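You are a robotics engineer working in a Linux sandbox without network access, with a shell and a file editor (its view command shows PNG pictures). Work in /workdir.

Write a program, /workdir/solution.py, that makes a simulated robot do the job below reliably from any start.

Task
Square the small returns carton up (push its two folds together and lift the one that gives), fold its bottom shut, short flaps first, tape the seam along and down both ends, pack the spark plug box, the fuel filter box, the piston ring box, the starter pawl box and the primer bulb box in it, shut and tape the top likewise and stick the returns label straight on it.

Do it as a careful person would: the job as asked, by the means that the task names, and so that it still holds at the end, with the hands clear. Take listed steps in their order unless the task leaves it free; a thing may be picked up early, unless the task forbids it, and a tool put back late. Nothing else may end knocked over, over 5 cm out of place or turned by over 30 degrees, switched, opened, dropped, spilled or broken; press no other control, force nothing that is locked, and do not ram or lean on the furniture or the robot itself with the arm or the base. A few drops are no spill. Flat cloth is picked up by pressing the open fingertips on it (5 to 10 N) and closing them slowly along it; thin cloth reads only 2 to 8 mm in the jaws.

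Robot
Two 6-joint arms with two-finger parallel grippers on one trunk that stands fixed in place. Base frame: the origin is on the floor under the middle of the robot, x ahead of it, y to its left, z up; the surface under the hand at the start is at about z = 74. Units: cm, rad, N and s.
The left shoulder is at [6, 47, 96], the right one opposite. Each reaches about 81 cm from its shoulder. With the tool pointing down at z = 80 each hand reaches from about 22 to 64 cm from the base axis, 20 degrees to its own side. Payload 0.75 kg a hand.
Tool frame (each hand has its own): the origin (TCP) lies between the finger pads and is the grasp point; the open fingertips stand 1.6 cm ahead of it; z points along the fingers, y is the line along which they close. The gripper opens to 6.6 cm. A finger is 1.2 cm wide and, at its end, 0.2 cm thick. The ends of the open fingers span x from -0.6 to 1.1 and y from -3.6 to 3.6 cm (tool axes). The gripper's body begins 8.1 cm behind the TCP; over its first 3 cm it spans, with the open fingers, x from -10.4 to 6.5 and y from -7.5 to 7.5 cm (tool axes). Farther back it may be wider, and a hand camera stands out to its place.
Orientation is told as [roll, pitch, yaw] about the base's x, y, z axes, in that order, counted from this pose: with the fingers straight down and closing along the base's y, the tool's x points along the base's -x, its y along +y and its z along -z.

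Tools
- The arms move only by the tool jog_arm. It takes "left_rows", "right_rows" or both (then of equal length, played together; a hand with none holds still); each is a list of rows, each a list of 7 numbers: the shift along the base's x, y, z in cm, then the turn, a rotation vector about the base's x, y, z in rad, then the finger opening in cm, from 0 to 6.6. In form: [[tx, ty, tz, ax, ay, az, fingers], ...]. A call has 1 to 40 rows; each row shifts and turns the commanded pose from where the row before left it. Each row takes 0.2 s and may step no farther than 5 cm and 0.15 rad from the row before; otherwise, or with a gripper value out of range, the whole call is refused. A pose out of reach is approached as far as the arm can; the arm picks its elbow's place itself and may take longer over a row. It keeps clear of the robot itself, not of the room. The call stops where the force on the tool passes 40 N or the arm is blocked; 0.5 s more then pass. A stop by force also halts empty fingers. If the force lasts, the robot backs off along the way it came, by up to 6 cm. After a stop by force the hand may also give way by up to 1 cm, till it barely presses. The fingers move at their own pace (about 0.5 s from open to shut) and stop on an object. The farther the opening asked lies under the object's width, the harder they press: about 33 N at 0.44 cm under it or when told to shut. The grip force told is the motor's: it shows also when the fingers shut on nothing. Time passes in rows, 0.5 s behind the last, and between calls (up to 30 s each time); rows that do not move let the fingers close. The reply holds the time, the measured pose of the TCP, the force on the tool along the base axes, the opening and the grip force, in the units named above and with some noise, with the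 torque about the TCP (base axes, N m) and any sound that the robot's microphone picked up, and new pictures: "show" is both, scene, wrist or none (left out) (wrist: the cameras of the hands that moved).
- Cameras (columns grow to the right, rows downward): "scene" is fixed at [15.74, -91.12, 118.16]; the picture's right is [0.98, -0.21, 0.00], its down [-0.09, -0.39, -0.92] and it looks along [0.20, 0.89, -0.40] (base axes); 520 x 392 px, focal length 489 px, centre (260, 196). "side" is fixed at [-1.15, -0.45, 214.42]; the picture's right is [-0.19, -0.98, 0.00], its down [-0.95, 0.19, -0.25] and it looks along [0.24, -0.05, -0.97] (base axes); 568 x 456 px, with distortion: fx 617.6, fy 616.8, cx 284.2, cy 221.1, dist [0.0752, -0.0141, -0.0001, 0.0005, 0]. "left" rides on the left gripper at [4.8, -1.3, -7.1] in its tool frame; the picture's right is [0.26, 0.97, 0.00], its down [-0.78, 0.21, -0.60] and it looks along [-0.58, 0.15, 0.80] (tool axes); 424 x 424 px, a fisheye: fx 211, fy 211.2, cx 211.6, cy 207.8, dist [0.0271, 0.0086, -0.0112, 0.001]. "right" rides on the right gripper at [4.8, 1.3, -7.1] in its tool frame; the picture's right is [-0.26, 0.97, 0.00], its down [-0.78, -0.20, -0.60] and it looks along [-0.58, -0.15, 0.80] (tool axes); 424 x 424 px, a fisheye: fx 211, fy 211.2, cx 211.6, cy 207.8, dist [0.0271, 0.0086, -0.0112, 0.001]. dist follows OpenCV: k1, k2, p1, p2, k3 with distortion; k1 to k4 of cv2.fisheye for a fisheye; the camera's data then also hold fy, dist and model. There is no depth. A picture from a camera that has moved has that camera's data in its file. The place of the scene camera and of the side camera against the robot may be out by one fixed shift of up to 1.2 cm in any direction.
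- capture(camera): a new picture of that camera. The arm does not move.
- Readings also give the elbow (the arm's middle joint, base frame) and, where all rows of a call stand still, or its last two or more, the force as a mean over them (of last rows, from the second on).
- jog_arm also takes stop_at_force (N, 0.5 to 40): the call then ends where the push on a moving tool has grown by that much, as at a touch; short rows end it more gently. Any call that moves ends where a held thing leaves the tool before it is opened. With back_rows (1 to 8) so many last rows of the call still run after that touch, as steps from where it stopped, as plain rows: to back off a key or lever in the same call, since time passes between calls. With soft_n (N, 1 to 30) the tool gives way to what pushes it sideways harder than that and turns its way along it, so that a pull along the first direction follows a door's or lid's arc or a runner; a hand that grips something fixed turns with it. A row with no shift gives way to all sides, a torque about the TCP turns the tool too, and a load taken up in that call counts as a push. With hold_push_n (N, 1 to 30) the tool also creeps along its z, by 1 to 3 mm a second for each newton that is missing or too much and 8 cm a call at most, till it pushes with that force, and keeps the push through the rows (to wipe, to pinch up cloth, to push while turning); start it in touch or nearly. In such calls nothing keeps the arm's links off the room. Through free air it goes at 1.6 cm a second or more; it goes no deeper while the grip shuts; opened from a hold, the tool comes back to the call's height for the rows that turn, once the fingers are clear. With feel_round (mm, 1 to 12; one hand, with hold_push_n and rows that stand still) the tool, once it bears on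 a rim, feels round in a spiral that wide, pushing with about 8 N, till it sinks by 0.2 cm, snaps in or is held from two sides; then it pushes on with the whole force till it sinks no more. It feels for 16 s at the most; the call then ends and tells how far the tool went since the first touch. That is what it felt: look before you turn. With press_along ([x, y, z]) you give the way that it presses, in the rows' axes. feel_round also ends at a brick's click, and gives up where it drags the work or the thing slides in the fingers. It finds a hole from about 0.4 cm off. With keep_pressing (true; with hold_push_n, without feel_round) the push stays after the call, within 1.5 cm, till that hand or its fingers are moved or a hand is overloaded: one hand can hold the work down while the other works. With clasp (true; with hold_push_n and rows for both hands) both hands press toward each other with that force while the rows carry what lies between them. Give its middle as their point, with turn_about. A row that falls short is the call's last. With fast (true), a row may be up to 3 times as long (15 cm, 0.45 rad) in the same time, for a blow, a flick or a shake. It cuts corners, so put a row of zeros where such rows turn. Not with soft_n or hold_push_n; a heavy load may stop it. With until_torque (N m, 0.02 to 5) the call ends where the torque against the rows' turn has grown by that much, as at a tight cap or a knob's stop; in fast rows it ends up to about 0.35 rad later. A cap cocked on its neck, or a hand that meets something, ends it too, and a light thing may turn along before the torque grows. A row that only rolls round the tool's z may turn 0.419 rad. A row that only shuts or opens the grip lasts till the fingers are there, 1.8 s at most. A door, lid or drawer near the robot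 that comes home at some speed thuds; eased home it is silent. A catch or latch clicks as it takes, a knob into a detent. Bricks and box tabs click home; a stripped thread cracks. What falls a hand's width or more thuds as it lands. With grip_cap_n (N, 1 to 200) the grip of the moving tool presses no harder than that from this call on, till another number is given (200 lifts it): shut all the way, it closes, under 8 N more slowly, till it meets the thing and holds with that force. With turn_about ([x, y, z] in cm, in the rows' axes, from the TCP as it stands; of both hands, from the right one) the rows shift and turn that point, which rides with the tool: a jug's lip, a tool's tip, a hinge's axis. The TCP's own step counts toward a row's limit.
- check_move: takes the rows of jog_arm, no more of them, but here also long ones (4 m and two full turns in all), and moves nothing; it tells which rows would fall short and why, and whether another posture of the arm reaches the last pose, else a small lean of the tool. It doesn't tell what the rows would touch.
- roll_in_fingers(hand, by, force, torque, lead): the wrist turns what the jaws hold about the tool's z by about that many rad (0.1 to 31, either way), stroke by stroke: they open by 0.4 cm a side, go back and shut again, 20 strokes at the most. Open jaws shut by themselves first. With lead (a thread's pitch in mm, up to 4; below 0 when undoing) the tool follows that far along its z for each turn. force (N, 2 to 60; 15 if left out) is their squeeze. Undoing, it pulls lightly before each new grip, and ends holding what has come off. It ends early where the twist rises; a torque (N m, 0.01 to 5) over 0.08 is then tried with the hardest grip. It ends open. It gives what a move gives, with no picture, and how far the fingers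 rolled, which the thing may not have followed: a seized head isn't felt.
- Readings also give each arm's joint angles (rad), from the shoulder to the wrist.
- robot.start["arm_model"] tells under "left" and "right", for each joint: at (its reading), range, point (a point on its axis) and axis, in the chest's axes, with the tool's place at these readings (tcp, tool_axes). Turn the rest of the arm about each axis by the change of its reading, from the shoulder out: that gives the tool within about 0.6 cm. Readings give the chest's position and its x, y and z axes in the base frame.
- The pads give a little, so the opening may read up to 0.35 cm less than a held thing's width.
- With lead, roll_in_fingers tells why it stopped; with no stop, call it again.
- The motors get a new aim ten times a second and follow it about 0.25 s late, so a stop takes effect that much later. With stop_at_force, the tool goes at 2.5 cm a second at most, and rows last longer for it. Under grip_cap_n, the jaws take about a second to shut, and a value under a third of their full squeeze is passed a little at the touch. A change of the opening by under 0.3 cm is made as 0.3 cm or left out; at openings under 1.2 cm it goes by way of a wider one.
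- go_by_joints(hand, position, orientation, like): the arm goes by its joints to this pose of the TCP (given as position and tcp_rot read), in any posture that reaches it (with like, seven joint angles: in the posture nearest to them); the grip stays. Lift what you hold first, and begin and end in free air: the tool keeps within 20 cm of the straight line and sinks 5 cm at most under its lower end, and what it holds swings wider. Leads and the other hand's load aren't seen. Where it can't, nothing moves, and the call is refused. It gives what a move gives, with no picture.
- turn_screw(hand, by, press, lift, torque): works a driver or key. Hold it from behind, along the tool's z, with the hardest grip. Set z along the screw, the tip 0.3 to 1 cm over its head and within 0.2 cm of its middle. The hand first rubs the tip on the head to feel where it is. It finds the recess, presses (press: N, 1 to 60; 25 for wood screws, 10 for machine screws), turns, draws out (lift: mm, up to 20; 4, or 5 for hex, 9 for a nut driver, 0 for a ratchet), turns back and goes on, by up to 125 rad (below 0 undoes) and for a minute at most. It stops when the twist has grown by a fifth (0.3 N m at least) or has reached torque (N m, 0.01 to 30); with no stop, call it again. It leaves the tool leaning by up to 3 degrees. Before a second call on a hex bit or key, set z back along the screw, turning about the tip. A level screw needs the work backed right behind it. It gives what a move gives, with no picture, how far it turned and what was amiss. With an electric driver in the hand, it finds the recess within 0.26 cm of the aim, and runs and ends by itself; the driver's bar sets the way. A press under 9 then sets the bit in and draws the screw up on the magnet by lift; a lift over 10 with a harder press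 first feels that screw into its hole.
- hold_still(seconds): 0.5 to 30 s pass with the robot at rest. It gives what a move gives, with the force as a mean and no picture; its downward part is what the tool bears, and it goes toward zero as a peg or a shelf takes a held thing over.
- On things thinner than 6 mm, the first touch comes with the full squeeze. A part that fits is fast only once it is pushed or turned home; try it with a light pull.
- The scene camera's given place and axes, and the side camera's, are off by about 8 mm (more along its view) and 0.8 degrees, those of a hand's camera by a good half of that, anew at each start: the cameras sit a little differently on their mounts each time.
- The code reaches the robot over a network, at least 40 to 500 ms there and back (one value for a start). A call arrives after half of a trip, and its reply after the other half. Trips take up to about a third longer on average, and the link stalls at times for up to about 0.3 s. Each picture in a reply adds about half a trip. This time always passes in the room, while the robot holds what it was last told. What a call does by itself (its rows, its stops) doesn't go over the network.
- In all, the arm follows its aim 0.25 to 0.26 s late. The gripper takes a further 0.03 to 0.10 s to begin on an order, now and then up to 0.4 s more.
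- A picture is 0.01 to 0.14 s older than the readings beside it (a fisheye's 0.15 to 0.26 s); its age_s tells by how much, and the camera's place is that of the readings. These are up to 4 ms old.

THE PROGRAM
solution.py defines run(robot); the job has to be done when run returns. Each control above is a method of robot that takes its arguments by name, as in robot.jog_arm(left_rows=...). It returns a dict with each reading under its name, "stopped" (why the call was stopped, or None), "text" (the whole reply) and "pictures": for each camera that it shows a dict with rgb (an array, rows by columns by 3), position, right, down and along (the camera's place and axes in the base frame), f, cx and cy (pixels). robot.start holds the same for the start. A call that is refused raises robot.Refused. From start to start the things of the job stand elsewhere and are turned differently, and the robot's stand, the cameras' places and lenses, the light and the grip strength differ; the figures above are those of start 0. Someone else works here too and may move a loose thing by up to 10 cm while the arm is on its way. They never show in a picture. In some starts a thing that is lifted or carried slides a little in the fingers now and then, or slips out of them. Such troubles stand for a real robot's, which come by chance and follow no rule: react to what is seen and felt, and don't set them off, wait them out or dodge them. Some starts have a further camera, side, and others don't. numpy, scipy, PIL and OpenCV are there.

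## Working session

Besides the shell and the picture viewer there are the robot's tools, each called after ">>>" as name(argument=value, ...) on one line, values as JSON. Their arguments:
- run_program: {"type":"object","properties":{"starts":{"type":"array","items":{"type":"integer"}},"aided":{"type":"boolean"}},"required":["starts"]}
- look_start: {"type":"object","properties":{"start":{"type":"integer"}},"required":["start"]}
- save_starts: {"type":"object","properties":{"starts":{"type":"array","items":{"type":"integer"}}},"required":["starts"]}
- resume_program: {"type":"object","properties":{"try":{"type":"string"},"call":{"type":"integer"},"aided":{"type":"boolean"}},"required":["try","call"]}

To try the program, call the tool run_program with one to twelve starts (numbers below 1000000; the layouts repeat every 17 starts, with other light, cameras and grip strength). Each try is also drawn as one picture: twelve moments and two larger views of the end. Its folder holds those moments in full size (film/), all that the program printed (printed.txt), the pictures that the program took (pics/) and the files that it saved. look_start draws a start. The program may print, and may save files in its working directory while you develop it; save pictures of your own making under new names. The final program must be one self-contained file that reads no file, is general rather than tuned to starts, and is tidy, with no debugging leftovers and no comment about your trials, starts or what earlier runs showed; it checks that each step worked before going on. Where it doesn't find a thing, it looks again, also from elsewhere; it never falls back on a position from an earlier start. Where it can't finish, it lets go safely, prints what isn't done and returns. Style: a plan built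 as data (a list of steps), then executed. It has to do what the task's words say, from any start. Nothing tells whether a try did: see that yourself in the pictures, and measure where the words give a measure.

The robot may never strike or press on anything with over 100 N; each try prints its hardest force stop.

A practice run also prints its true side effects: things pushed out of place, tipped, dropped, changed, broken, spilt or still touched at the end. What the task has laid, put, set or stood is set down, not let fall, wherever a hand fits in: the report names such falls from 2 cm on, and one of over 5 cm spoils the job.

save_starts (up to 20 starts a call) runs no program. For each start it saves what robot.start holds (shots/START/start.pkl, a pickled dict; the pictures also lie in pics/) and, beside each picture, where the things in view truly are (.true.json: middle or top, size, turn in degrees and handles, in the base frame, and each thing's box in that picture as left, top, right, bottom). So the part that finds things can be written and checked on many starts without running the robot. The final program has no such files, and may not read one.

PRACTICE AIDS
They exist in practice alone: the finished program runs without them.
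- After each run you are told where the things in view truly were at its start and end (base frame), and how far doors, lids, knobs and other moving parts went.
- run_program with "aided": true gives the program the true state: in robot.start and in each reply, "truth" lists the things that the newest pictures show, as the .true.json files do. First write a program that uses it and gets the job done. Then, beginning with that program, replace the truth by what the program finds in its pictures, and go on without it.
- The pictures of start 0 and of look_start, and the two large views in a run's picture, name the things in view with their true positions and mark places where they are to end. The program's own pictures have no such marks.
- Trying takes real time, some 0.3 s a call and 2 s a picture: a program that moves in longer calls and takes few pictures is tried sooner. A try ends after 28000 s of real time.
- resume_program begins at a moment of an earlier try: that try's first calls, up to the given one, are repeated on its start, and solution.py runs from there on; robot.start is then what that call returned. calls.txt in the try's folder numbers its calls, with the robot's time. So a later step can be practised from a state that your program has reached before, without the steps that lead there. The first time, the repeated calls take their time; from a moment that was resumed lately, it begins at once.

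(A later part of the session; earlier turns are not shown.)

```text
truly, at the end (base frame, cm): small returns carton middle [48.4, 7.4, 79.4], turned -58.0 degrees; spark plug box middle [45.3, 3.0, 75.8], turned -148.0 degrees; small returns carton inside top [41.9, 3.3, 75.0], turned -58.0 degrees; fuel filter box middle [43.1, 7.4, 76.5], turned 34.0 degrees; piston ring box middle [35.3, 5.5, 75.9], turned 122.0 degrees; starter pawl box middle [42.1, -4.1, 76.1], turned -147.0 degrees; primer bulb box middle [37.9, 0.6, 76.1], turned 122.0 degrees; returns label middle [39.4, 1.5, 84.7], turned -147.0 degrees; small returns carton left top flap middle [38.2, 9.4, 84.0], turned to 91.8 degrees (shut 90.0, open 0.0); small returns carton back top flap middle [38.9, 0.7, 84.5], turned to 90.3 degrees (shut 90.0, open 0.0); small returns carton left wall middle [36.0, 12.5, 79.4], turned to 87.7 degrees (shut 90.0, open 0.0); small returns carton right top flap middle [45.8, -3.3, 84.0], turned to 91.8 degrees (shut 90.0, open 0.0); small returns carton back wall middle [35.7, -1.3, 79.4], turned to 92.3 degrees (shut 90.0, open 0.0); small returns carton front top flap middle [45.1, 5.4, 84.5], turned to 90.2 degrees (shut 90.0, open 0.0); small returns carton right wall middle [48.0, -6.4, 79.4], turned to 87.7 degrees (shut 90.0, open 0.0); small returns carton left bottom flap middle [38.2, 9.4, 74.7], turned to 89.7 degrees (shut 90.0, open 0.0)
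truly, parts that move: small returns carton back bottom flap turns from 90 (shut) to 0 (open) degrees: 0 at the start, -1.5 to 90.4 on the way, 90 at the end; small returns carton right bottom flap turns from 90 (shut) to 0 (open) degrees: -0 at the start, -0 to 152.9 on the way, 89.7 at the end; small returns carton back wall turns from 90 (shut) to 0 (open) degrees: 178 at the start, 45.7 to 178 on the way, 92.3 at the end; small returns carton left bottom flap turns from 90 (shut) to 0 (open) degrees: 0 at the start, 0 to 148.5 on the way, 89.7 at the end; small returns carton left wall turns from 90 (shut) to 0 (open) degrees: 2 at the start, 2 to 134.3 on the way, 87.7 at the end; small returns carton back top flap turns from 90 (shut) to 0 (open) degrees: 0 at the start, -50.1 to 90.4 on the way, 90.3 at the end; small returns carton front bottom flap turns from 90 (shut) to 0 (open) degrees: 0 at the start, -1.4 to 90.4 on the way, 90.1 at the end; small returns carton left top flap turns from 90 (shut) to 0 (open) degrees: 0 at the start, 0 to 151.7 on the way, 91.8 at the end
ready[mat [48.  1.]] open[THING MISSEEN flat carton [ 0.5 -0.2  0. ]] stand[a72] square[a98] short1[/85/90; /90/93] long1[/53/50] tape1[ok|###......; ok|ok] spread[/-23/-23] spark[grasp 0.5 180 24 8 ] short2[/58/1; /58/56; /92/92] long2[/53/51] tape2[ok|####.....; ok|ok] END label3 #746 t1731

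start 80: the program ran to its end; ended at 1567 s after 743 calls; force stops 0; side effects: none; picture: runs/071_start80/film.png
truly, at the start (base frame, cm): small returns carton middle [46.9, 3.4, 74.4], turned -99.0 degrees; spark plug box middle [33.7, 37.6, 75.3], turned 95.0 degrees; small returns carton inside top [42.5, 4.1, 82.0], turned -99.0 degrees; fuel filter box middle [43.1, 39.8, 75.7], turned 118.0 degrees; piston ring box middle [33.6, -28.5, 75.0], turned -3.0 degrees; starter pawl box middle [36.0, -36.9, 75.2], turned -170.0 degrees; primer bulb box middle [35.7, -45.6, 75.6], turned 133.0 degrees; returns label middle [62.3, 34.2, 81.5], turned -98.0 degrees; small returns carton left bottom flap middle [39.0, 8.2, 75.0], turned to 0.0 degrees (shut 90.0, open 0.0); small returns carton front bottom flap middle [38.1, 4.8, 74.4], turned to 0.0 degrees (shut 90.0, open 0.0); small returns carton back bottom flap middle [35.7, -10.0, 75.3], turned to 0.0 degrees (shut 90.0, open 0.0); small returns carton left wall middle [47.4, 6.8, 75.0], turned to 2.0 degrees (shut 90.0, open 0.0); small returns carton back wall middle [44.4, -11.4, 75.3], turned to 178.0 degrees (shut 90.0, open 0.0); small returns carton left top flap middle [55.8, 5.5, 75.0], turned to 0.0 degrees (shut 90.0, open 0.0); small returns carton front top flap middle [55.6, 1.9, 74.4], turned to 0.0 degrees (shut 90.0, open 0.0); small returns carton back top flap middle [53.2, -12.9, 75.3], turned to 0.0 degrees (shut 90.0, open 0.0)
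truly, at the end (base frame, cm): small returns carton middle [48.7, 7.1, 79.4], turned -59.0 degrees; spark plug box middle [45.6, 2.8, 75.8], turned -148.0 degrees; small returns carton inside top [42.1, 3.1, 75.0], turned -59.0 degrees; fuel filter box middle [43.7, 7.1, 76.5], turned -147.0 degrees; starter pawl box middle [42.3, -4.3, 76.1], turned -146.0 degrees; primer bulb box middle [38.3, 0.5, 76.1], turned 31.0 degrees; returns label middle [39.5, 0.8, 84.7], turned -148.0 degrees; small returns carton left top flap middle [38.6, 9.2, 84.1], turned to 90.7 degrees (shut 90.0, open 0.0); small returns carton back top flap middle [39.1, 0.5, 84.5], turned to 90.3 degrees (shut 90.0, open 0.0); small returns carton left wall middle [36.4, 12.4, 79.4], turned to 87.4 degrees (shut 90.0, open 0.0); small returns carton right top flap middle [46.0, -3.6, 84.0], turned to 92.2 degrees (shut 90.0, open 0.0); small returns carton front top flap middle [45.4, 5.1, 84.5], turned to 90.2 degrees (shut 90.0, open 0.0); small returns carton back wall middle [35.9, -1.5, 79.4], turned to 92.6 degrees (shut 90.0, open 0.0); small returns carton right wall middle [48.1, -6.7, 79.4], turned to 87.4 degrees (shut 90.0, open 0.0); small returns carton left bottom flap middle [38.6, 9.2, 74.7], turned to 89.7 degrees (shut 90.0, open 0.0); small returns carton back bottom flap middle [39.1, 0.5, 74.4], turned to 90.0 degrees (shut 90.0, open 0.0)
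truly, parts that move: small returns carton left bottom flap turns from 90 (shut) to 0 (open) degrees: 0 at the start, 0 to 150.8 on the way, 89.7 at the end; small returns carton front bottom flap turns from 90 (shut) to 0 (open) degrees: 0 at the start, -1.4 to 90.4 on the way, 90 at the end; small returns carton back bottom flap turns from 90 (shut) to 0 (open) degrees: 0 at the start, -1.5 to 90.4 on the way, 90 at the end; small returns carton left wall turns from 90 (shut) to 0 (open) degrees: 2 at the start, 2 to 132.4 on the way, 87.4 at the end; small returns carton back wall turns from 90 (shut) to 0 (open) degrees: 178 at the start, 47.6 to 178 on the way, 92.6 at the end; small returns carton left top flap turns from 90 (shut) to 0 (open) degrees: 0 at the start, 0 to 149.8 on the way, 90.7 at the end; small returns carton front top flap turns from 90 (shut) to 0 (open) degrees: 0 at the start, -48.9 to 90.4 on the way, 90.2 at the end; small returns carton back top flap turns from 90 (shut) to 0 (open) degrees: 0 at the start, -48.6 to 90.4 on the way, 90.3 at the end
ready[mat [47.  1.]] stand[a73] square[a96] short1[/87/90; /92/93] long1[/53/49] tape1[ok|####.....; ok|ok] spread[/-22/-21] short2[/53/1; /53/53; /91/87; /93/91] long2[/53/50] tape2[ok|####....#; ok|ok] END label3 #743 t1566

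start 82: the program ran to its end; ended at 1559 s after 757 calls; force stops 0; side effects: none; picture: runs/071_start82/film.png
truly, at the start (base frame, cm): small returns carton middle [39.2, 8.9, 74.4], turned -92.0 degrees; spark plug box middle [35.2, 41.1, 75.3], turned 30.0 degrees; small returns carton inside top [34.8, 9.1, 82.0], turned -92.0 degrees; fuel filter box middle [45.0, 34.6, 75.7], turned 51.0 degrees; piston ring box middle [34.9, -24.2, 75.0], turned -24.0 degrees; starter pawl box middle [32.8, -31.9, 75.2], turned 12.0 degrees; primer bulb box middle [52.5, -24.2, 75.6], turned -77.0 degrees; returns label middle [61.4, 34.3, 81.5], turned -68.0 degrees; small returns carton back wall middle [38.8, -6.1, 75.3], turned to 178.0 degrees (shut 90.0, open 0.0); small returns carton back bottom flap middle [29.9, -5.8, 75.3], turned to 0.0 degrees (shut 90.0, open 0.0); small returns carton back top flap middle [47.7, -6.3, 75.3], turned to 0.0 degrees (shut 90.0, open 0.0); small returns carton front bottom flap middle [30.4, 9.2, 74.4], turned to 0.0 degrees (shut 90.0, open 0.0); small returns carton left wall middle [39.3, 12.4, 75.0], turned to 2.0 degrees (shut 90.0, open 0.0); small returns carton left bottom flap middle [30.9, 12.7, 75.0], turned to 0.0 degrees (shut 90.0, open 0.0); small returns carton front top flap middle [48.1, 8.7, 74.4], turned to 0.0 degrees (shut 90.0, open 0.0); small returns carton left top flap middle [47.8, 12.2, 75.0], turned to 0.0 degrees (shut 90.0, open 0.0)
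truly, at the end (base frame, cm): small returns carton middle [48.5, 7.1, 79.4], turned -58.0 degrees; spark plug box middle [45.3, 3.0, 75.8], turned -148.0 degrees; small returns carton inside top [42.0, 3.0, 75.0], turned -58.0 degrees; fuel filter box middle [43.6, 7.4, 76.5], turned -145.0 degrees; piston ring box middle [35.5, 5.8, 75.9], turned -147.0 degrees; starter pawl box middle [42.0, -4.4, 76.1], turned 35.0 degrees; primer bulb box middle [37.6, 0.0, 76.1], turned 122.0 degrees; returns label middle [39.6, 1.1, 84.7], turned -146.0 degrees; small returns carton left top flap middle [38.4, 9.1, 83.9], turned to 92.9 degrees (shut 90.0, open 0.0); small returns carton back top flap middle [39.1, 0.5, 84.5], turned to 90.3 degrees (shut 90.0, open 0.0); small returns carton right top flap middle [46.0, -3.5, 84.1], turned to 90.0 degrees (shut 90.0, open 0.0); small returns carton left wall middle [36.2, 12.2, 79.4], turned to 87.7 degrees (shut 90.0, open 0.0); small returns carton back wall middle [35.8, -1.6, 79.4], turned to 92.3 degrees (shut 90.0, open 0.0); small returns carton front top flap middle [45.3, 5.1, 84.5], turned to 90.3 degrees (shut 90.0, open 0.0); small returns carton right wall middle [48.1, -6.7, 79.4], turned to 87.7 degrees (shut 90.0, open 0.0); small returns carton left bottom flap middle [38.4, 9.1, 74.7], turned to 89.7 degrees (shut 90.0, open 0.0)
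truly, parts that move: small returns carton back wall turns from 90 (shut) to 0 (open) degrees: 178 at the start, 46.6 to 178 on the way, 92.3 at the end; small returns carton back bottom flap turns from 90 (shut) to 0 (open) degrees: 0 at the start, -1.5 to 90.4 on the way, 90 at the end; small returns carton back top flap turns from 90 (shut) to 0 (open) degrees: 0 at the start, -49.1 to 90.4 on the way, 90.3 at the end; small returns carton front bottom flap turns from 90 (shut) to 0 (open) degrees: 0 at the start, -1.4 to 90.4 on the way, 90 at the end; small returns carton left wall turns from 90 (shut) to 0 (open) degrees: 2 at the start, 2 to 133.4 on the way, 87.7 at the end; small returns carton left bottom flap turns from 90 (shut) to 0 (open) degrees: 0 at the start, 0 to 147.1 on the way, 89.7 at the end; small returns carton front top flap turns from 90 (shut) to 0 (open) degrees: 0 at the start, -51.7 to 90.4 on the way, 90.3 at the end; small returns carton left top flap turns from 90 (shut) to 0 (open) degrees: 0 at the start, 0 to 153.5 on the way, 92.9 at the end
ready[mat [47.  1.]] stand[a73] square[a98] short1[/76/92; /90/93] long1[/53/49] tape1[ok|###......; ok|ok] spread[/-18/-17] short2[/53/1; /53/49; MISSEEN [0.1 0.1] yaw-0 ang-0 flap-4 s0.53; /89/93] long2[/49/50] tape2[ok|###......; ok|ok] END label3 #757 t1559

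start 85: the program ran to its end; ended at 1634 s after 750 calls; force stops 0; side effects: none; picture: runs/071_start85/film.png
truly, at the start (base frame, cm): small returns carton middle [45.1, 3.2, 74.4], turned -96.0 degrees; spark plug box middle [31.5, 33.0, 75.3], turned 164.0 degrees; small returns carton inside top [40.7, 3.6, 82.0], turned -96.0 degrees; fuel filter box middle [41.8, 29.2, 75.7], turned -172.0 degrees; piston ring box middle [31.0, -32.0, 75.0], turned -162.0 degrees; starter pawl box middle [32.7, -45.3, 75.2], turned -3.0 degrees; primer bulb box middle [44.4, -26.9, 75.6], turned -94.0 degrees; returns label middle [57.5, 33.2, 81.5], turned -53.0 degrees; small returns carton back bottom flap middle [34.8, -10.9, 75.3], turned to 0.0 degrees (shut 90.0, open 0.0); small returns carton back wall middle [43.6, -11.8, 75.3], turned to 178.0 degrees (shut 90.0, open 0.0); small returns carton left bottom flap middle [37.0, 7.5, 75.0], turned to 0.0 degrees (shut 90.0, open 0.0); small returns carton front bottom flap middle [36.2, 4.0, 74.4], turned to 0.0 degrees (shut 90.0, open 0.0); small returns carton back top flap middle [52.5, -12.6, 75.3], turned to 0.0 degrees (shut 90.0, open 0.0); small returns carton left wall middle [45.4, 6.6, 75.0], turned to 2.0 degrees (shut 90.0, open 0.0); small returns carton left top flap middle [53.9, 5.8, 75.0], turned to 0.0 degrees (shut 90.0, open 0.0); small returns carton front top flap middle [53.9, 2.3, 74.4], turned to 0.0 degrees (shut 90.0, open 0.0)
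truly, at the end (base frame, cm): small returns carton middle [45.3, 7.6, 79.4], turned -58.0 degrees; spark plug box middle [42.4, 3.5, 75.8], turned 32.0 degrees; small returns carton inside top [38.7, 3.6, 75.0], turned -58.0 degrees; fuel filter box middle [39.8, 7.6, 76.5], turned -146.0 degrees; piston ring box middle [31.9, 6.2, 75.9], turned 122.0 degrees; starter pawl box middle [38.4, -3.7, 76.1], turned 37.0 degrees; primer bulb box middle [34.5, 0.7, 76.1], turned 122.0 degrees; returns label middle [36.0, 1.7, 84.7], turned -148.0 degrees; small returns carton left top flap middle [35.1, 9.7, 83.9], turned to 93.0 degrees (shut 90.0, open 0.0); small returns carton left wall middle [33.0, 12.8, 79.4], turned to 87.8 degrees (shut 90.0, open 0.0); small returns carton back top flap middle [35.8, 1.0, 84.5], turned to 90.3 degrees (shut 90.0, open 0.0); small returns carton right top flap middle [42.7, -3.0, 84.1], turned to 90.0 degrees (shut 90.0, open 0.0); small returns carton front top flap middle [42.0, 5.6, 84.5], turned to 90.3 degrees (shut 90.0, open 0.0); small returns carton back wall middle [32.5, -1.0, 79.4], turned to 92.2 degrees (shut 90.0, open 0.0); small returns carton right wall middle [44.8, -6.2, 79.4], turned to 87.8 degrees (shut 90.0, open 0.0); small returns carton left bottom flap middle [35.1, 9.6, 74.7], turned to 89.7 degrees (shut 90.0, open 0.0)
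truly, parts that move: small returns carton back bottom flap turns from 90 (shut) to 0 (open) degrees: 0 at the start, -1.5 to 90.4 on the way, 90 at the end; small returns carton back wall turns from 90 (shut) to 0 (open) degrees: 178 at the start, 45 to 178 on the way, 92.2 at the end; small returns carton left bottom flap turns from 90 (shut) to 0 (open) degrees: 0 at the start, 0 to 147 on the way, 89.7 at the end; small returns carton front bottom flap turns from 90 (shut) to 0 (open) degrees: 0 at the start, -1.4 to 90.4 on the way, 90 at the end; small returns carton back top flap turns from 90 (shut) to 0 (open) degrees: 0 at the start, -53.1 to 90.4 on the way, 90.3 at the end; small returns carton left wall turns from 90 (shut) to 0 (open) degrees: 2 at the start, 2 to 135 on the way, 87.8 at the end; small returns carton left top flap turns from 90 (shut) to 0 (open) degrees: 0 at the start, 0 to 153.6 on the way, 93 at the end; small returns carton front top flap turns from 90 (shut) to 0 (open) degrees: 0 at the start, -48.7 to 90.4 on the way, 90.3 at the end
ready[mat [43.  1.]] stand[a73] square[a99] short1[/85/92; MISSEEN [ 0.5 -0.3] yaw-3 ang3 flap-1 s0.38; /90/93] long1[/51/50] tape1[ok|###......; ok|ok] spread[/-25/-22] short2[/57/1; /57/57; /89/94] long2[/53/50] tape2[ok|####.....; ok|ok] END label3 #750 t1634

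start 87: the program ran to its end; ended at 1769 s after 815 calls; force stops 0; side effects: none; picture: runs/071_start87/film.png
truly, at the start (base frame, cm): spark plug box middle [42.3, 27.4, 75.3], turned 0.0 degrees; small returns carton inside top [40.1, 5.0, 82.0], turned -104.0 degrees; fuel filter box middle [36.3, 40.3, 75.7], turned 101.0 degrees; piston ring box middle [32.3, -28.7, 75.0], turned -71.0 degrees; starter pawl box middle [37.2, -44.3, 75.2], turned -83.0 degrees; primer bulb box middle [41.4, -25.3, 75.6], turned -69.0 degrees; returns label middle [57.6, 35.9, 81.5], turned -70.0 degrees; small returns carton left bottom flap middle [37.0, 9.4, 75.0], turned to 0.0 degrees (shut 90.0, open 0.0); small returns carton left wall middle [45.3, 7.3, 75.0], turned to 2.0 degrees (shut 90.0, open 0.0); small returns carton front bottom flap middle [35.8, 6.1, 74.4], turned to 0.0 degrees (shut 90.0, open 0.0); small returns carton left top flap middle [53.5, 5.3, 75.0], turned to 0.0 degrees (shut 90.0, open 0.0); small returns carton front top flap middle [53.0, 1.8, 74.4], turned to 0.0 degrees (shut 90.0, open 0.0); small returns carton back bottom flap middle [32.2, -8.4, 75.3], turned to 0.0 degrees (shut 90.0, open 0.0); small returns carton right bottom flap middle [31.7, -11.9, 74.6], turned to -0.0 degrees (shut 90.0, open 0.0); small returns carton back wall middle [40.8, -10.6, 75.3], turned to 178.0 degrees (shut 90.0, open 0.0); small returns carton right wall middle [39.9, -14.0, 74.6], turned to 2.0 degrees (shut 90.0, open 0.0)
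truly, at the end (base frame, cm): small returns carton middle [47.8, 7.4, 79.4], turned -56.0 degrees; spark plug box middle [44.5, 3.2, 75.8], turned -145.0 degrees; small returns carton inside top [41.4, 3.1, 75.0], turned -56.0 degrees; fuel filter box middle [42.7, 7.4, 76.5], turned -144.0 degrees; piston ring box middle [35.0, 5.4, 75.9], turned -146.0 degrees; starter pawl box middle [42.0, -4.0, 76.1], turned -143.0 degrees; primer bulb box middle [37.5, 0.4, 76.1], turned 34.0 degrees; returns label middle [39.1, 1.1, 84.7], turned -145.0 degrees; small returns carton left top flap middle [37.6, 9.1, 84.0], turned to 92.0 degrees (shut 90.0, open 0.0); small returns carton back top flap middle [38.5, 0.5, 84.5], turned to 90.3 degrees (shut 90.0, open 0.0); small returns carton right top flap middle [45.5, -3.3, 84.1], turned to 90.6 degrees (shut 90.0, open 0.0); small returns carton left wall middle [35.4, 12.2, 79.4], turned to 87.7 degrees (shut 90.0, open 0.0); small returns carton back wall middle [35.3, -1.6, 79.4], turned to 92.3 degrees (shut 90.0, open 0.0); small returns carton front top flap middle [44.6, 5.3, 84.5], turned to 90.3 degrees (shut 90.0, open 0.0); small returns carton right wall middle [47.8, -6.4, 79.4], turned to 87.7 degrees (shut 90.0, open 0.0); small returns carton left bottom flap middle [37.6, 9.1, 74.7], turned to 89.7 degrees (shut 90.0, open 0.0)
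truly, parts that move: small returns carton left bottom flap turns from 90 (shut) to 0 (open) degrees: 0 at the start, 0 to 152.3 on the way, 89.7 at the end; small returns carton left wall turns from 90 (shut) to 0 (open) degrees: 2 at the start, 2 to 133 on the way, 87.7 at the end; small returns carton front bottom flap turns from 90 (shut) to 0 (open) degrees: 0 at the start, 0 to 90.4 on the way, 90 at the end; small returns carton left top flap turns from 90 (shut) to 0 (open) degrees: 0 at the start, 0 to 152.2 on the way, 92 at the end; small returns carton front top flap turns from 90 (shut) to 0 (open) degrees: 0 at the start, -48.1 to 90.4 on the way, 90.3 at the end; small returns carton back bottom flap turns from 90 (shut) to 0 (open) degrees: 0 at the start, 0 to 90.4 on the way, 90 at the end; small returns carton right bottom flap turns from 90 (shut) to 0 (open) degrees: -0 at the start, -0 to 153 on the way, 89.7 at the end; small returns carton back wall turns from 90 (shut) to 0 (open) degrees: 178 at the start, 47 to 178 on the way, 92.3 at the end
ready[mat [48.  1.]] open[THING MISSEEN flat carton [ 0.5 -0.2 -0.1]] stand[a73] square[a97] short1[/81/92; /93/93] long1[/52/51] tape1[ok|###......; gun slid [ 0.9 -1.2  0.5]; gun slid [-0.1  1.5 -0.2]; ##.######|ok; ok|ok] spread[/-24/-22] short2[/57/1; /57/57; MISSEEN [0.1 0.1] yaw-0 ang0 flap-5 s0.51; /91/92] long2[/52/48] tape2[ok|####.....; ok|ok] END label3 #815 t1769
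```

```bash
cd /workdir && cp -r src src_071 && grep -n "left the tool" runs/071_start76/log.txt | head -2 | cut -c1-100 && awk '/^#14[3-9] |^#15[0-9] |^#16[0-9] /' runs/071_start76/log.txt | cut -c1-200; sed -n '/^SEAM_END/,/^def hold_seam/p' src/e_steps.py
```

```text
203:#151 t386 jog r[ 56.1 -20.2 113.1] e[-2.2  4.2  7.9] r16 F[0 0 0] o0.00 stopped in row 4 (right 
204:  * #151 stopped in row 4 (right hand): the held thing left the tool; 
#143 t373 jog r[ 55.8 -27.1  93. ] e[ 0.  -0.1  0.2] r1 F[ 2  1 -1] o2.16  
#144 t374 jog l[ 34.8   9.8 101.5] e[-0.4 -0.   0.2] r1 F[-2  3 -1] o6.59  
#145 t375 jog l[35.2  9.8 98.9] e[0.  0.  0.1] r0 F[0 0 2] o6.59  
#146 t378 jog l[35.9  9.  92.4] e[ 0.7 -0.8  2.3] r3 F[-3  5 20] o6.52  
#147 t381 jog r[ 60.4 -26.  104.3] e[ 0.  -0.1 -0.1] r0 F[ 0  0 -8] o2.16  
#148 t384 jog r[ 54.9 -17.2 116.6] e[ 0.2 -0.1  0. ] r0 F[ 1 -1 -7] o2.16  
#149 view left
#150 view right
#151 t386 jog r[ 56.1 -20.2 113.1] e[-2.2  4.2  7.9] r16 F[0 0 0] o0.00 stopped in row 4 (right hand): the held thing left the tool; the commanded pose is now the measured one heard: thud
#152 t387 go_ l[35.9  8.9 92.4] e[ 0.8 -0.9  2.4] r3 F[-1  4 19] o6.55  
#153 t388 go_ r[ 56.  -20.3 114.3] e[-2.3  4.1  9.1] r16 F[ 0  0 -4] o0.00  
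#154 t389 jog r[ 56.  -20.3 114.4] e[-0.2 -0.1  1.3] r1 F[-1 -1 -1] o3.49  
#155 t391 jog l[34.4 11.2 97.3] e[ 0.1  0.  -0.2] r0 F[ 0  0 -4] o6.59 r[ 53.7 -21.8 117.9] e[ 0.   0.1 -0.1] r0 F[ 0  0 -3] o3.49  
#156 t392 jog l[33.9 12.2 98.3] e[-0.1 -0.1 -0.1] r0 F[ 3 -4  0] o6.59 r[ 52.7 -21.6 117.1] e[ 0.   0.  -0.1] r0 F[5 1 1] o6.59  
#157 t393 go_ l[ 32.3  16.9 102.3] e[-1.7  4.7  3.9] r4 F[ 3 -4  0] o6.59  
#158 t394 go_ r[ 45.1 -19.7 111.8] e[-7.6  2.  -5.4] r25 F[4 2 1] o6.59  
#159 t397 jog l[ 28.7  21.8 105.7] e[-0.  -0.  -0.3] r0 F[ 3 -4  2] o6.59 r[ 28.7 -16.9 105.9] e[-0.1 -0.1 -0.1] r0 F[3 3 1] o6.59  
#160 view left
#161 view right
#162 t400 jog r[ 43.9 -24.2 104.1] e[-0.1 -0.2  0.1] r0 F[-5 -4 -3] o6.59  
#163 view right
#164 t402 jog r[ 50.  -34.9 106.3] e[0.  0.1 0.3] r1 F[-7 -2 -3] o6.59  
#165 view right
#166 t403 jog r[ 41.1 -44.3 102.8] e[ 0.1 -0.3 -0.2] r0 F[4 0 2] o6.59  
#167 view right
#168 t406 jog r[ 61.7 -31.5 106.3] e[-0.3  0.5  0.3] r1 F[-6 -2 -3] o6.59  
#169 view right
SEAM_END = LONG / 2 + BOARD
GUN_HELD = (ROLLER - GUN_GRASP) * vec(1, -1, -1), np.diag([1.0, -1, -1])  # the roller's place and the gun's axes in the hand


def gun_axes(travel, lean):
    """The gun nose down, its handle leaning so far the way that it travels."""
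    nose, side = -EZ * cosd(lean) - travel * sind(lean), EZ * sind(lean) - travel * cosd(lean)
    return np.column_stack([nose, side, np.cross(nose, side)])


def holding(job, roller, axes):
    """The right hand's pose that puts the gun's roller at this place."""
    p, R = job.held
    return roller - axes @ R.T @ p, axes @ R.T


def rearing(job, place, share):
    """The gun on its way from lying at a place to standing on its nose, which rests on the table all the while."""
    p, G = lying(place, TABLE + GUN_HALF)
    rim = p + G @ (ROLLER - GUN_HALF * EZ)
    rim = rim - share * max(0, rim[0] - 66) * EX
    G = between((rim, rot(G[:, 0], job.gun_tilt) @ G), (rim, gun_axes(heading(165), 40)), share)[1]
    return holding(job, vec(rim[0], rim[1], TABLE + ROLLER_RADIUS * norm(G[:2, 2])) + GUN_HALF * G[:, 2], G)


def gun_aloft(job, place):
    p, G = lying(place, TABLE + GUN_HALF)
    nose = p + G @ ROLLER
    return holding(job, vec(min(nose[0] - 8, 58), nose[1] + 2, 84), gun_axes(heading(150), 5))


def show_gun(job):
    """Holds the gun over the seam's far end, and measures how it lies in the hand."""
    job.hands.settle(right=Roller(job).pose(-SEAM_END - 5, 6, -15), step=2.5, turn=0.08, tolerance=0.3)
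    job.held = job.eyes.held_gun(job.held, job.carton.panels())


def check_grip(job):
    p, R = job.held
    along, _, outward = ROLLER - R.T @ p - GUN_GRASP
    if abs(along) > 2.2 or outward > 1.9 or norm(rotvec(R @ GUN_HELD[1].T)) > 0.16:
        raise Failed('the tape gun has slid in the fingers')


def take_gun(job):
    """Takes the gun by its handle, with the wrist bent back as the taping needs it, and rears it up on its nose."""
    H = job.hands

    def grasp():
        job.held = GUN_HELD
        for job.gun_tilt in range(25):
            at, R = rearing(job, job.eyes.places['tape gun'], 0)
            if all(-2.98 < inverse('right', at - back * R[:, 2], R, bent=True)[0][3] - H['right'].offset[3] < 0 for back in (0, 6, 14)):
                return at, R
        raise Failed('the tape gun lies out of reach')

    def approach():
        at, R = grasp()
        return (at - 14 * R[:, 2], R, OPEN), (at - 6 * R[:, 2], R, 4.2)

    if 'tape gun' not in job.eyes.places:
        raise Failed('the tape gun is not at its place')
    if not any(job.reach_for('tape gun', 'right', True, approach) for _ in range(4)):
        raise Failed('the tape gun does not lie still')
    at, R = grasp()
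    H.settle(right=(at - 0.6 * R[:, 2], R), step=1.5)
    H.move(right=(at,), wait=1)
    job.take('tape gun', 'right', GUN_WIDTH)
    H['right'].load = GUN_MASS / 2, job.held[0] * 0.45
    H.move(right=[rearing(job, job.taken.place, share) for share in np.linspace(0.1, 1, 10)], step=1.5, turn=0.06, wait=1)


def lift_gun(job):
    job.hands['right'].load = GUN_MASS, job.held[0] * 0.45
    job.hands.move(right=gun_aloft(job, job.taken.place), step=2, turn=0.06)
    show_gun(job)
    check_grip(job)


def return_gun(job):
    """Stands the gun on its nose and lowers it to where it lay."""
    H, home = job.hands, job.homes['tape gun']
    show_gun(job)
    H.settle(right=gun_aloft(job, home), step=2.5, turn=0.08, tolerance=0.3)
    p, R = rearing(job, home, 1)
    H.move(right=(p + 2 * EZ, R), step=2, turn=0.06)
    H.move(right=(p, R), step=0.6)
    H['right'].load = GUN_MASS / 2, job.held[0] * 0.45
    H.move(right=[rearing(job, home, share) for share in np.linspace(0.9, 0, 10)], step=1.5, turn=0.06, wait=1)
    job.release(5.0, home)
    H.move(right=(H['right'].aim[0] - 14 * H['right'].aim[1][:, 2],), wait=1)
    job.eyes.still_there('tape gun', 'right')
    job.park('right')


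def gun_way(job, goal):
    """The poses through which the fallen gun is best slid to a goal: to where there is room to turn it, round, and on."""
    start, others, ways = job.eyes.places['fallen gun'], job.obstacles(['fallen gun'])[1:], []
    outline = np.vstack([part.corners()[::3] for part in gun_parts(np.zeros(3), np.eye(3)).values()])
    least, roll = wrap(goal[2] - start[2]), start[5] + wrap(goal[5] - start[5])
    vias = [start[:2]] + [goal[:2] + (x, y) for x in (-6, 0, 6, 12) for y in (-14, -7, 0)]
    for turn, via in itertools.product((least, least - math.copysign(360, least)), vias):
        keys = [start] + [at_rest(place, roll) for place in ((*via, start[2]), (*via, start[2] + turn), (*goal[:2], start[2] + turn))]
        way = [fallen(x) for a, b in zip(keys, keys[1:]) for x in np.linspace(a, b, math.ceil(norm((b - a) / (2, 2, 10, 1, 5, 5))), False)] + [fallen(goal)]
        gaps = np.min([solid.distance(np.array([p + outline @ G.T for p, G in way])).min(1) for solid in others], axis=0)
        ways.append(((gaps - np.minimum(2, gaps[0] + 0.4 * np.arange(len(way)))).min() - 0.02 * len(way), way))
    return max(ways, key=lambda pair: pair[0])[1]


def gun_grip(job, poses, part):
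    """How the hand best takes a part of the fallen gun from above to lead it through these poses, if it can at all.
    Tells how many of them it gets through, the hand's pose in the gun's axes and the bend of its wrist."""
    arm, (p, G), others, options = job.hands['right'], poses[0], job.obstacles(['fallen gun'])[1:], []
    parts = KINDS['fallen gun'].shape(job.eyes.places['fallen gun'])
    beside = [parts[name] for name in {'handle': ('roll', 'plate'), 'roll': ('handle',), 'roller': ('roll',)}[part]]
    middle = parts[part].p
    closing = {'handle': G[:, 1], 'roll': G[:, 2], 'roller': unit(np.cross(EZ, middle - shoulder('right')))}[part]
    down = unit(closing * closing[2] - EZ)
    places = {'handle': [middle + u * G[:, 0] + 1.2 * down for u in (2.7, -0.5, -4)], 'roll': [middle - 0.25 * closing - 3.4 * down], 'roller': [middle]}[part]
    for at, lean, skew, side, bent in itertools.product(places, (0, -20, 20, -40, 40, -55, 55), (0, -12, 12, -24, 24), (-1, 1), (False, True)):
        R = rot(np.cross(closing, down), skew) @ tool(rot(closing, lean) @ down, y=side * closing)
        inside, qs = (G.T @ (at - p), G.T @ R), []
        for pose in [(at - 8 * R[:, 2], R)] + [(a + A @ inside[0], A @ inside[1]) for a, A in poses]:
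            q, margin = arm.joints_for(*pose, qs[-1] if qs else None, bent and not qs)
            if min(margin, arm.ease(q)) < 0.03 or qs and np.abs(q - qs[-1]).max() > 0.7:
                break
            qs.append(q)
        if len(qs) > 3 and clearance('right', qs[:2], hand_points(5), beside).min() > 0:
            count = np.argmin(np.r_[clearance('right', qs, hand_points(5)[::2], others) > 0.3, False]) - 1
            options += [(count - abs(lean) / 40 - abs(skew) / 3 - norm(at - p) / 8 - bent / 2, count, inside, bent)] * int(count > 2)
    return max(options, key=lambda option: option[0], default=())[1:]


def lead_gun(job, part, way, rolling=()):
    """Takes the fallen gun by a part, slides it as far as can be along its way(), rolls it if it gets to the end, and lets go.
    Tells whether the hand could get at that part."""
    def hand_at(pose, back=0):
        return pose[0] + pose[1] @ (inside[0] - back * inside[1][:, 2]), pose[1] @ inside[1]

    H, grip, on_edge = job.hands, gun_grip(job, [*way(), *rolling], part), part == 'roll'
    if not grip:
        return False
    count, inside, bent = grip
    if job.reach_for('fallen gun', 'right', bent, lambda: [(*hand_at(fallen(job.eyes.places['fallen gun']), 8), OPEN)]):
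        poses = way()
        poses, rolling = poses[:count], rolling if count > len(poses) + 6 else ()
        H.settle(right=(*hand_at(poses[0], 3.5), OPEN if on_edge else 5), step=1.5)
        H.move(right=hand_at(poses[0]), step=1.0, wait=1)
        job.take('fallen gun', 'right', 5.45 if on_edge else GUN_WIDTH)
        H.move(right=[hand_at(pose) for pose in (*((p + 1.2 * on_edge * EZ, G) for p, G in poses), poses[-1], *rolling)], step=1.2, turn=0.07, wait=1)
        job.release(OPEN)
        p, R = H['right'].aim
        H.move(right=[(p - 5 * R[:, 2],), within_reach('right', p - 6 * R[:, 2] + 6 * EZ, R)], step=2)
    return True


def shift_gun(job, home):
    """Slides the fallen gun toward its own place and, unless it lies right side up, rolls it on there by a quarter turn.
    Where the hand cannot take it for that, it is towed nearer by its roller."""
    def towed():
        p, G = fallen(job.eyes.places['fallen gun'])
        return [(p + share * (home - p - G @ ROLLER - (12, 4, 0)) * vec(1, 1, 0), G) for share in np.linspace(0, 1, 12)]

    quarters = round(job.eyes.places['fallen gun'][5] / 90) % 4
    on_edge = quarters % 2
    goal, along = at_rest(home + (0, 7 * on_edge, 0), 90 * quarters), heading(home[2])
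    (p, G), rim = fallen(goal), vec(*goal[:2], TABLE) + np.cross(along, EZ) * (2.7 if on_edge else ROLL_RADIUS)
    rolling = [(rim + rot(along, angle) @ (p - rim), rot(along, angle) @ G) for angle in np.linspace(0, 60 if on_edge else 80, 9) if quarters]
    if not lead_gun(job, 'roll' if on_edge else 'handle', lambda: gun_way(job, goal), rolling) and not lead_gun(job, 'roller', towed):
        raise Failed('the fallen gun lies out of reach')


def recover_gun(job):
    """Finds the gun after it has left the hand, and brings it back to its place, right side up."""
    eyes, offset = job.eyes, lambda turn: (rot(EZ, turn) @ ROLL) * vec(1, 1, 0)
    home = job.homes['tape gun'] + offset(job.homes['tape gun'][2])
    for _ in range(9):
        eyes.find('fallen gun', eyes.survey(FAR_SURVEY, ['right']))
        x = eyes.places['fallen gun']
        if norm((x[:2] - home[:2]) / 4) < 1 and np.abs(wrap((x - at_rest(home, 0))[2:]) / (15, 1, 6, 8)).max() < 1:
            eyes.places['tape gun'] = eyes.places.pop('fallen gun')[:3] - offset(x[2])
            return
        shift_gun(job, home)
    raise Failed('the tape gun cannot be brought back to its place')


def hold_seam(job):
```

View /workdir/runs/071_start76/film.png

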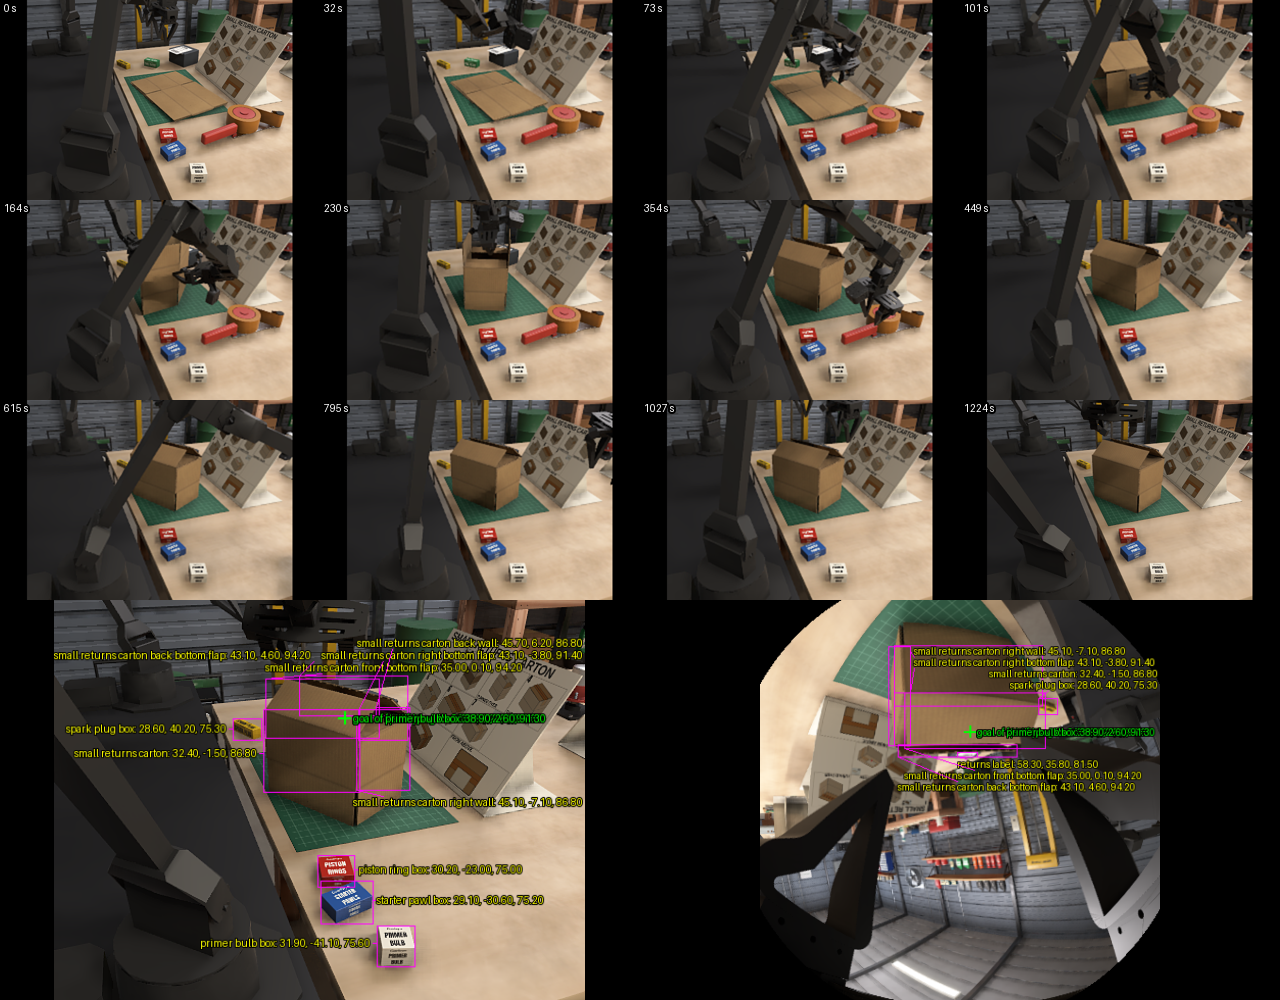

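```bash
cd /workdir && sed -n '/^#169 /,/^#260 /p' runs/071_start76/log.txt | grep -v "view\|refit" | cut -c1-170 | head -90; ls runs/071_start76/pics | sed -n '40,110p' | tr '\n' ' '
```

```text
   spot -> True 16.8s
   FALLEN [ 66.5 -48.5 145.1  76.5   3.7 175.7] true [  66.3  -48.4  145.    76.9    5.8 -178.5] 17s {'name': 'red tape gun', 'centre': [68.7, -51.4, 76.7], 'size': [30.7
   grip handle (np.int64(19), 'of', 38, array([-6.1, -1.8,  1.2]), array([-0.4,  0.4,  0.8]), False) 0.2s
#170 t425 jog r[ 68.4 -57.9  80.8] e[-0.3 -0.4 -0.4] r0 F[-5  1  1] o6.59  
   THING fallen gun [ 66.5 -48.5 145.1  76.5   3.7 175.7] -> [ 66.5 -48.4 144.8  77.    4.7 176.9] error [ 0.2  0.1 -0.1  0.1 -1.1 -4.6]
#172 t427 jog r[ 71.3 -56.6  78.4] e[0.2 0.1 0.5] r0 F[-10   2   2] o5.00  
#173 t428 jog r[ 71.1 -56.7  78.1] e[ 0.1 -0.   0.2] r0 F[ 3 -1  2] o5.00  
#174 t429 jog r[ 71.1 -56.7  77.9] e[ 0.1 -0.   0. ] r0 F[ 6 -1 -2] o5.00  
#175 t431 jog r[ 73.3 -56.8  76.5] e[ 0.4 -0.7  1.6] r2 F[-10   1   8] o5.04  
#176 t432 jog r[ 73.3 -57.3  76.5] e[ 0.4 -1.2  1.5] r2 F[-2 -3  6] o0.00  
#177 t434 jog r[ 72.9 -58.3  75.8] e[ 0.1 -2.2  0.9] r2 F[-9 -4  4] o4.97  
   RAISED #177 ('the jaws do not shut on the fallen gun',) take:1330 < lead_gun:1850 < shift_gun:1870 < recover_gun:1884 < execute:2272 < tape_seam:1980
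#178 t436 jog l[ 27.7  23.6 113. ] e[-0.1 -0.1 -0.1] r0 F[ 1 -1 -3] o6.59 r[ 71.4 -56.7  82.7] e[ 0.1 -0.1  0.2] r0 F[10 -2 -2] o5.04  
#179 t441 jog l[ 28.7  21.8 105.9] e[-0.1 -0.1 -0. ] r0 F[0 2 1] o6.59 r[ 29.1 -16.9 106.1] e[ 0.3 -0.1  0.2] r0 F[2 3 2] o6.59  
   SEEN [38.9  4.  86.8] az122.4 a88.3 tilt0 fb50 rb92 bb50 lb92 support 0.48 
   TRUE [38.7  3.9 86.8] az122.2 a87.4 tilt0 fb53 rb92 bb53 lb93 
   GUESS [38.9  3.9 86.8] az122.3 a88.2 tilt0 fb50 rb92 bb50 lb92
#182 t444 jog r[ 43.8 -23.8 104.1] e[-0.2  0.2  0.1] r1 F[-4 -3 -2] o6.59  
#184 t446 jog r[ 50.  -35.  106.1] e[-0.  -0.   0.1] r0 F[-7 -2 -4] o6.59  
#186 t447 jog r[ 41. -44. 103.] e[-0.  0.  0.] r0 F[5 0 2] o6.59  
#188 t449 jog r[ 61.7 -32.1 106. ] e[-0.3 -0.1 -0. ] r0 F[-7 -2 -4] o6.59  
   spot -> True 18.1s
   FALLEN [ 63.4 -52.1 182.6  76.6   2.6 174.1] true [  63.4  -51.8 -178.1   76.8    3.3  177.7] 18s {'name': 'red tape gun', 'centre': [67.0, -52.7, 76.7], 'size': [30.7
   grip handle () 0.2s
   grip roller (np.int64(12), 'of', 12, array([14.2, -5.1, -0. ]), array([-0. , -0.1,  1. ]), False) 0.3s
#190 t471 jog r[ 53.5 -59.   84.5] e[ 0.3 -0.4 -0.1] r0 F[0 0 2] o6.59  
   spot -> False 0.0s
#192 t474 jog l[ 36.1  35.2 100. ] e[0.1 0.2 0. ] r0 F[-4  2 -2] o6.59 r[ 35.9 -34.8 100.1] e[-0.1  0.2  0.1] r0 F[5 1 1] o6.59  
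#195 t476 jog l[49.9 32.8 96.8] e[-0.1 -0.2 -0.2] r0 F[-6  1 -1] o6.59 r[ 50.  -33.   96.7] e[ 0.   0.  -0.3] r1 F[-5 -2 -1] o6.59  
   spot -> True 12.0s
   FALLEN [ 63.5 -51.9 180.9  76.7   3.3 178.3] true [  63.4  -51.8 -179.2   76.8    3.3  177.7] 12s {'name': 'red tape gun', 'centre': [67.0, -52.8, 76.7], 'size': [30.7
   THING fallen gun [ 63.4 -52.1 182.6  76.6   2.6 174.1] -> [ 63.5 -51.9 180.9  76.7   3.3 178.3] error [ 0.1 -0.1  0.2 -0.1  0.   0.6]
  * moved fallen [ 0.1  0.2 -1.7  0.1  0.7  4.2]
#198 t490 jog r[ 44.  -24.  104.4] e[-0.   0.   0.4] r0 F[6 4 1] o6.59  
#200 t492 jog r[ 49.9 -34.8 106. ] e[-0.1  0.2  0. ] r1 F[-6 -1 -4] o6.59  
#202 t493 jog r[ 40.6 -44.1 103. ] e[-0.4 -0.1  0. ] r0 F[4 1 3] o6.59  
#204 t496 jog r[ 62.4 -32.1 105.5] e[ 0.4 -0.1 -0.5] r0 F[-6 -2 -2] o6.59  
   spot -> True 19.2s
   FALLEN [ 63.5 -51.8 180.7  76.8   3.5 177.7] true [  63.4  -51.8 -179.2   76.8    3.3  177.7] 19s {'name': 'red tape gun', 'centre': [67.0, -52.8, 76.7], 'size': [30.7
   grip handle () 0.2s
   grip roller (np.int64(12), 'of', 12, array([14.2, -5.1, -0. ]), array([-0.1, -0. ,  1. ]), False) 0.3s
#206 t518 jog r[ 53.  -57.8  85.5] e[-0.   0.2  0.2] r0 F[0 0 2] o6.59  
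   spot -> False 0.0s
#208 t521 jog l[ 35.9  35.2 100.1] e[-0.1  0.2  0.1] r0 F[ 5 -1  0] o6.59 r[ 36.  -35.4 100. ] e[ 0.  -0.4 -0. ] r0 F[5 1 0] o6.59  
#211 t523 jog l[50.1 32.8 97. ] e[ 0.1 -0.2  0. ] r1 F[-5  2 -1] o6.59 r[ 50.  -32.8  97. ] e[0.  0.2 0. ] r0 F[-6 -3 -1] o6.59  
   spot -> True 11.7s
   FALLEN [ 63.5 -51.9 181.   76.7   2.8 177.6] true [  63.4  -51.8 -179.2   76.8    3.3  177.7] 12s {'name': 'red tape gun', 'centre': [67.0, -52.8, 76.7], 'size': [30.7
   THING fallen gun [ 63.5 -51.8 180.7  76.8   3.5 177.7] -> [ 63.5 -51.9 181.   76.7   2.8 177.6] error [ 0.1 -0.2  0.2 -0.1 -0.5 -0.1]
  * moved fallen [ 0.  -0.1  0.3 -0.1 -0.7 -0.1]
#214 t537 jog r[ 43.8 -24.1 104. ] e[-0.2 -0.1  0. ] r0 F[5 2 1] o6.59  
#216 t538 jog r[ 49.8 -34.9 106.2] e[-0.2  0.1  0.2] r1 F[-6 -2 -4] o6.59  
#218 t540 jog r[ 41.2 -44.1 102.9] e[ 0.2 -0.1 -0.1] r0 F[5 1 2] o6.59  
#220 t542 jog r[ 61.7 -32.1 106.6] e[-0.3 -0.1  0.6] r0 F[-7 -2 -3] o6.59  
   spot -> True 19.0s
   FALLEN [ 63.5 -51.9 180.6  76.7   3.3 177.5] true None 19s None
   grip handle () 0.2s
   grip roller (np.int64(12), 'of', 12, array([14.2, -5.1,  0. ]), array([-0.1, -0. ,  1. ]), False) 0.3s
#222 t565 jog r[ 53.1 -57.5  84.8] e[ 0.1  0.5 -0.4] r1 F[1 0 2] o6.59  
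   spot -> False 0.0s
#224 t568 jog l[ 35.9  35.  100. ] e[-0.2  0.   0. ] r1 F[ 6 -2  0] o6.59 r[ 36.1 -35.6 100.1] e[ 0.1 -0.6  0.1] r0 F[6 1 1] o6.59  
#227 t570 jog l[50.  32.9 97.2] e[ 0.  -0.1  0.2] r1 F[-5  3 -1] o6.59 r[ 50.  -32.7  96.9] e[-0.   0.3 -0.1] r0 F[-5 -2 -1] o6.59  
   spot -> True 13.5s
   FALLEN [ 63.5 -51.9 181.3  76.7   2.6 177.1] true [  63.4  -51.8 -179.2   76.8    3.3  177.7] 14s {'name': 'red tape gun', 'centre': [67.0, -52.8, 76.7], 'size': [30.7
   THING fallen gun [ 63.5 -51.9 180.6  76.7   3.3 177.5] -> [ 63.5 -51.9 181.3  76.7   2.6 177.1] error [ 0.  -0.1  0.5 -0.1 -0.7 -0.6]
  * moved fallen [ 0.  -0.1  0.7 -0.  -0.7 -0.4]
#230 t585 jog r[ 43.9 -23.9 104.4] e[-0.1  0.1  0.4] r0 F[4 3 0] o6.59  
#232 t587 jog r[ 50.1 -34.9 105.8] e[ 0.1  0.1 -0.2] r0 F[-6 -2 -3] o6.59  
#234 t588 jog r[ 40.7 -44.1 103.1] e[-0.3 -0.1  0.1] r1 F[5 1 3] o6.59  
#236 t591 jog r[ 62.1 -31.9 106.1] e[0.1 0.1 0.1] r0 F[-6 -3 -1] o6.59  
   spot -> True 20.1s
   FALLEN [ 63.5 -51.9 180.8  76.7   3.3 177.9] true None 20s None
   grip handle () 0.2s
   grip roller (np.int64(12), 'of', 12, array([14.2, -5.1,  0. ]), array([-0.1, -0. ,  1. ]), False) 0.3s
#238 t615 jog r[ 52.7 -57.9  85.2] e[-0.4  0.1 -0. ] r0 F[1 0 1] o6.59  
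   THING fallen gun [ 63.5 -51.9 180.8  76.7   3.3 177.9] -> [ 63.5 -51.8 180.4  76.8   4.4 176.9] error [ 0.  -0.  -0.4  0.   1.1 -0.8]
#240 t616 jog r[ 52.9 -58.   80.8] e[-0.2  0.  -0.1] r1 F[-3  1  1] o5.00  
#241 t617 jog r[ 53.1 -57.9  81. ] e[0.1 0.1 0. ] r0 F[ 4 -2 -2] o5.00  
#242 t619 jog r[ 53.6 -58.4  78.7] e[ 0.6 -0.5  1.2] r2 F[ 0 -3 10] o4.93  
#243 t621 jog r[ 53.2 -57.8  77.6] e[0.2 0.1 0.2] r1 F[0 0 1] o0.00  heard: thud
#244 t623 jog r[ 53.2 -57.8  77.6] e[0.2 0.1 0.1] r1 F[-1  1  1] o5.00  
   RAISED #244 ('the jaws do not shut on the fallen gun',) take:1330 < lead_gun:1850 < shift_gun:1870 < recover_gun:1884 < execute:2272 < tape_seam:1980
#245 t624 jog l[ 49.6  32.9 104.7] e[ 0.1 -0.2 -0.3] r0 F[-1  2 -2] o6.59 r[ 53.  -58.1  85.5] e[-0.  -0.1  0.1] r0 F[-1  0 -4] o5.00  
#246 t628 jog l[ 28.7  21.8 105.9] e[-0.1 -0.  -0.1] r0 F[ 3 -2  2] o6.59 r[ 29.1 -16.6 105.7] e[ 0.4  0.2 -0.2] r0 F[3 2 2] o6.59  
   SEEN [38.8  3.9 86.8] az122.6 a88.1 tilt0 fb50 rb92 bb50 lb92 support 0.48 
   TRUE [38.7  3.9 86.8] az122.2 a87.4 tilt0 fb53 rb92 bb53 lb93 
   GUESS [38.9  4.  86.8] az122.4 a88.3 tilt0 fb50 rb92 bb50 lb92
#249 t632 jog r[ 43.7 -24.3 104.5] e[-0.3 -0.3  0.5] r1 F[-5 -3 -3] o6.59  
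#251 t633 jog r[ 50.1 -35.2 106. ] e[ 0.1 -0.2  0. ] r0 F[-6 -2 -4] o6.59  
#253 t635 jog r[ 41.1 -43.6 102.9] e[ 0.1  0.4 -0.1] r0 F[6 1 2] o6.59  
#255 t637 jog r[ 61.4 -32.6 106.4] e[-0.6 -0.6  0.4] r0 F[-7 -3 -3] o6.59  
037_right.png 041_left.json 041_left.png 042_right.json 042_right.png 051_left.json 051_left.png 052_right.json 052_right.png 055_left.json 055_left.png 056_right.json 056_right.png 064_right.json 064_right.png 075_left.json 075_left.png 076_right.json 076_right.png 089_left.json 089_left.png 090_right.json 090_right.png 103_left.json 103_left.png 104_right.json 104_right.png 117_left.json 117_left.png 118_right.json 118_right.png 129_left.json 129_left.png 130_right.json 130_right.png 144_left.json 144_left.png 145_right.json 145_right.png 147_left.json 147_left.png 148_right.json 148_right.png 149_left.json 149_left.png 150_right.json 150_right.png 154_right.json 154_right.png 160_right.json 160_right.png 175_left.json 175_left.png 176_right.json 176_right.png 187_left.json 187_left.png 188_right.json 188_right.png 190_right.json 190_right.png 192_right.json 192_right.png 194_right.json 194_right.png 196_right.json 196_right.png 199_right.json 199_right.png 208_left.json 208_left.png 
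```

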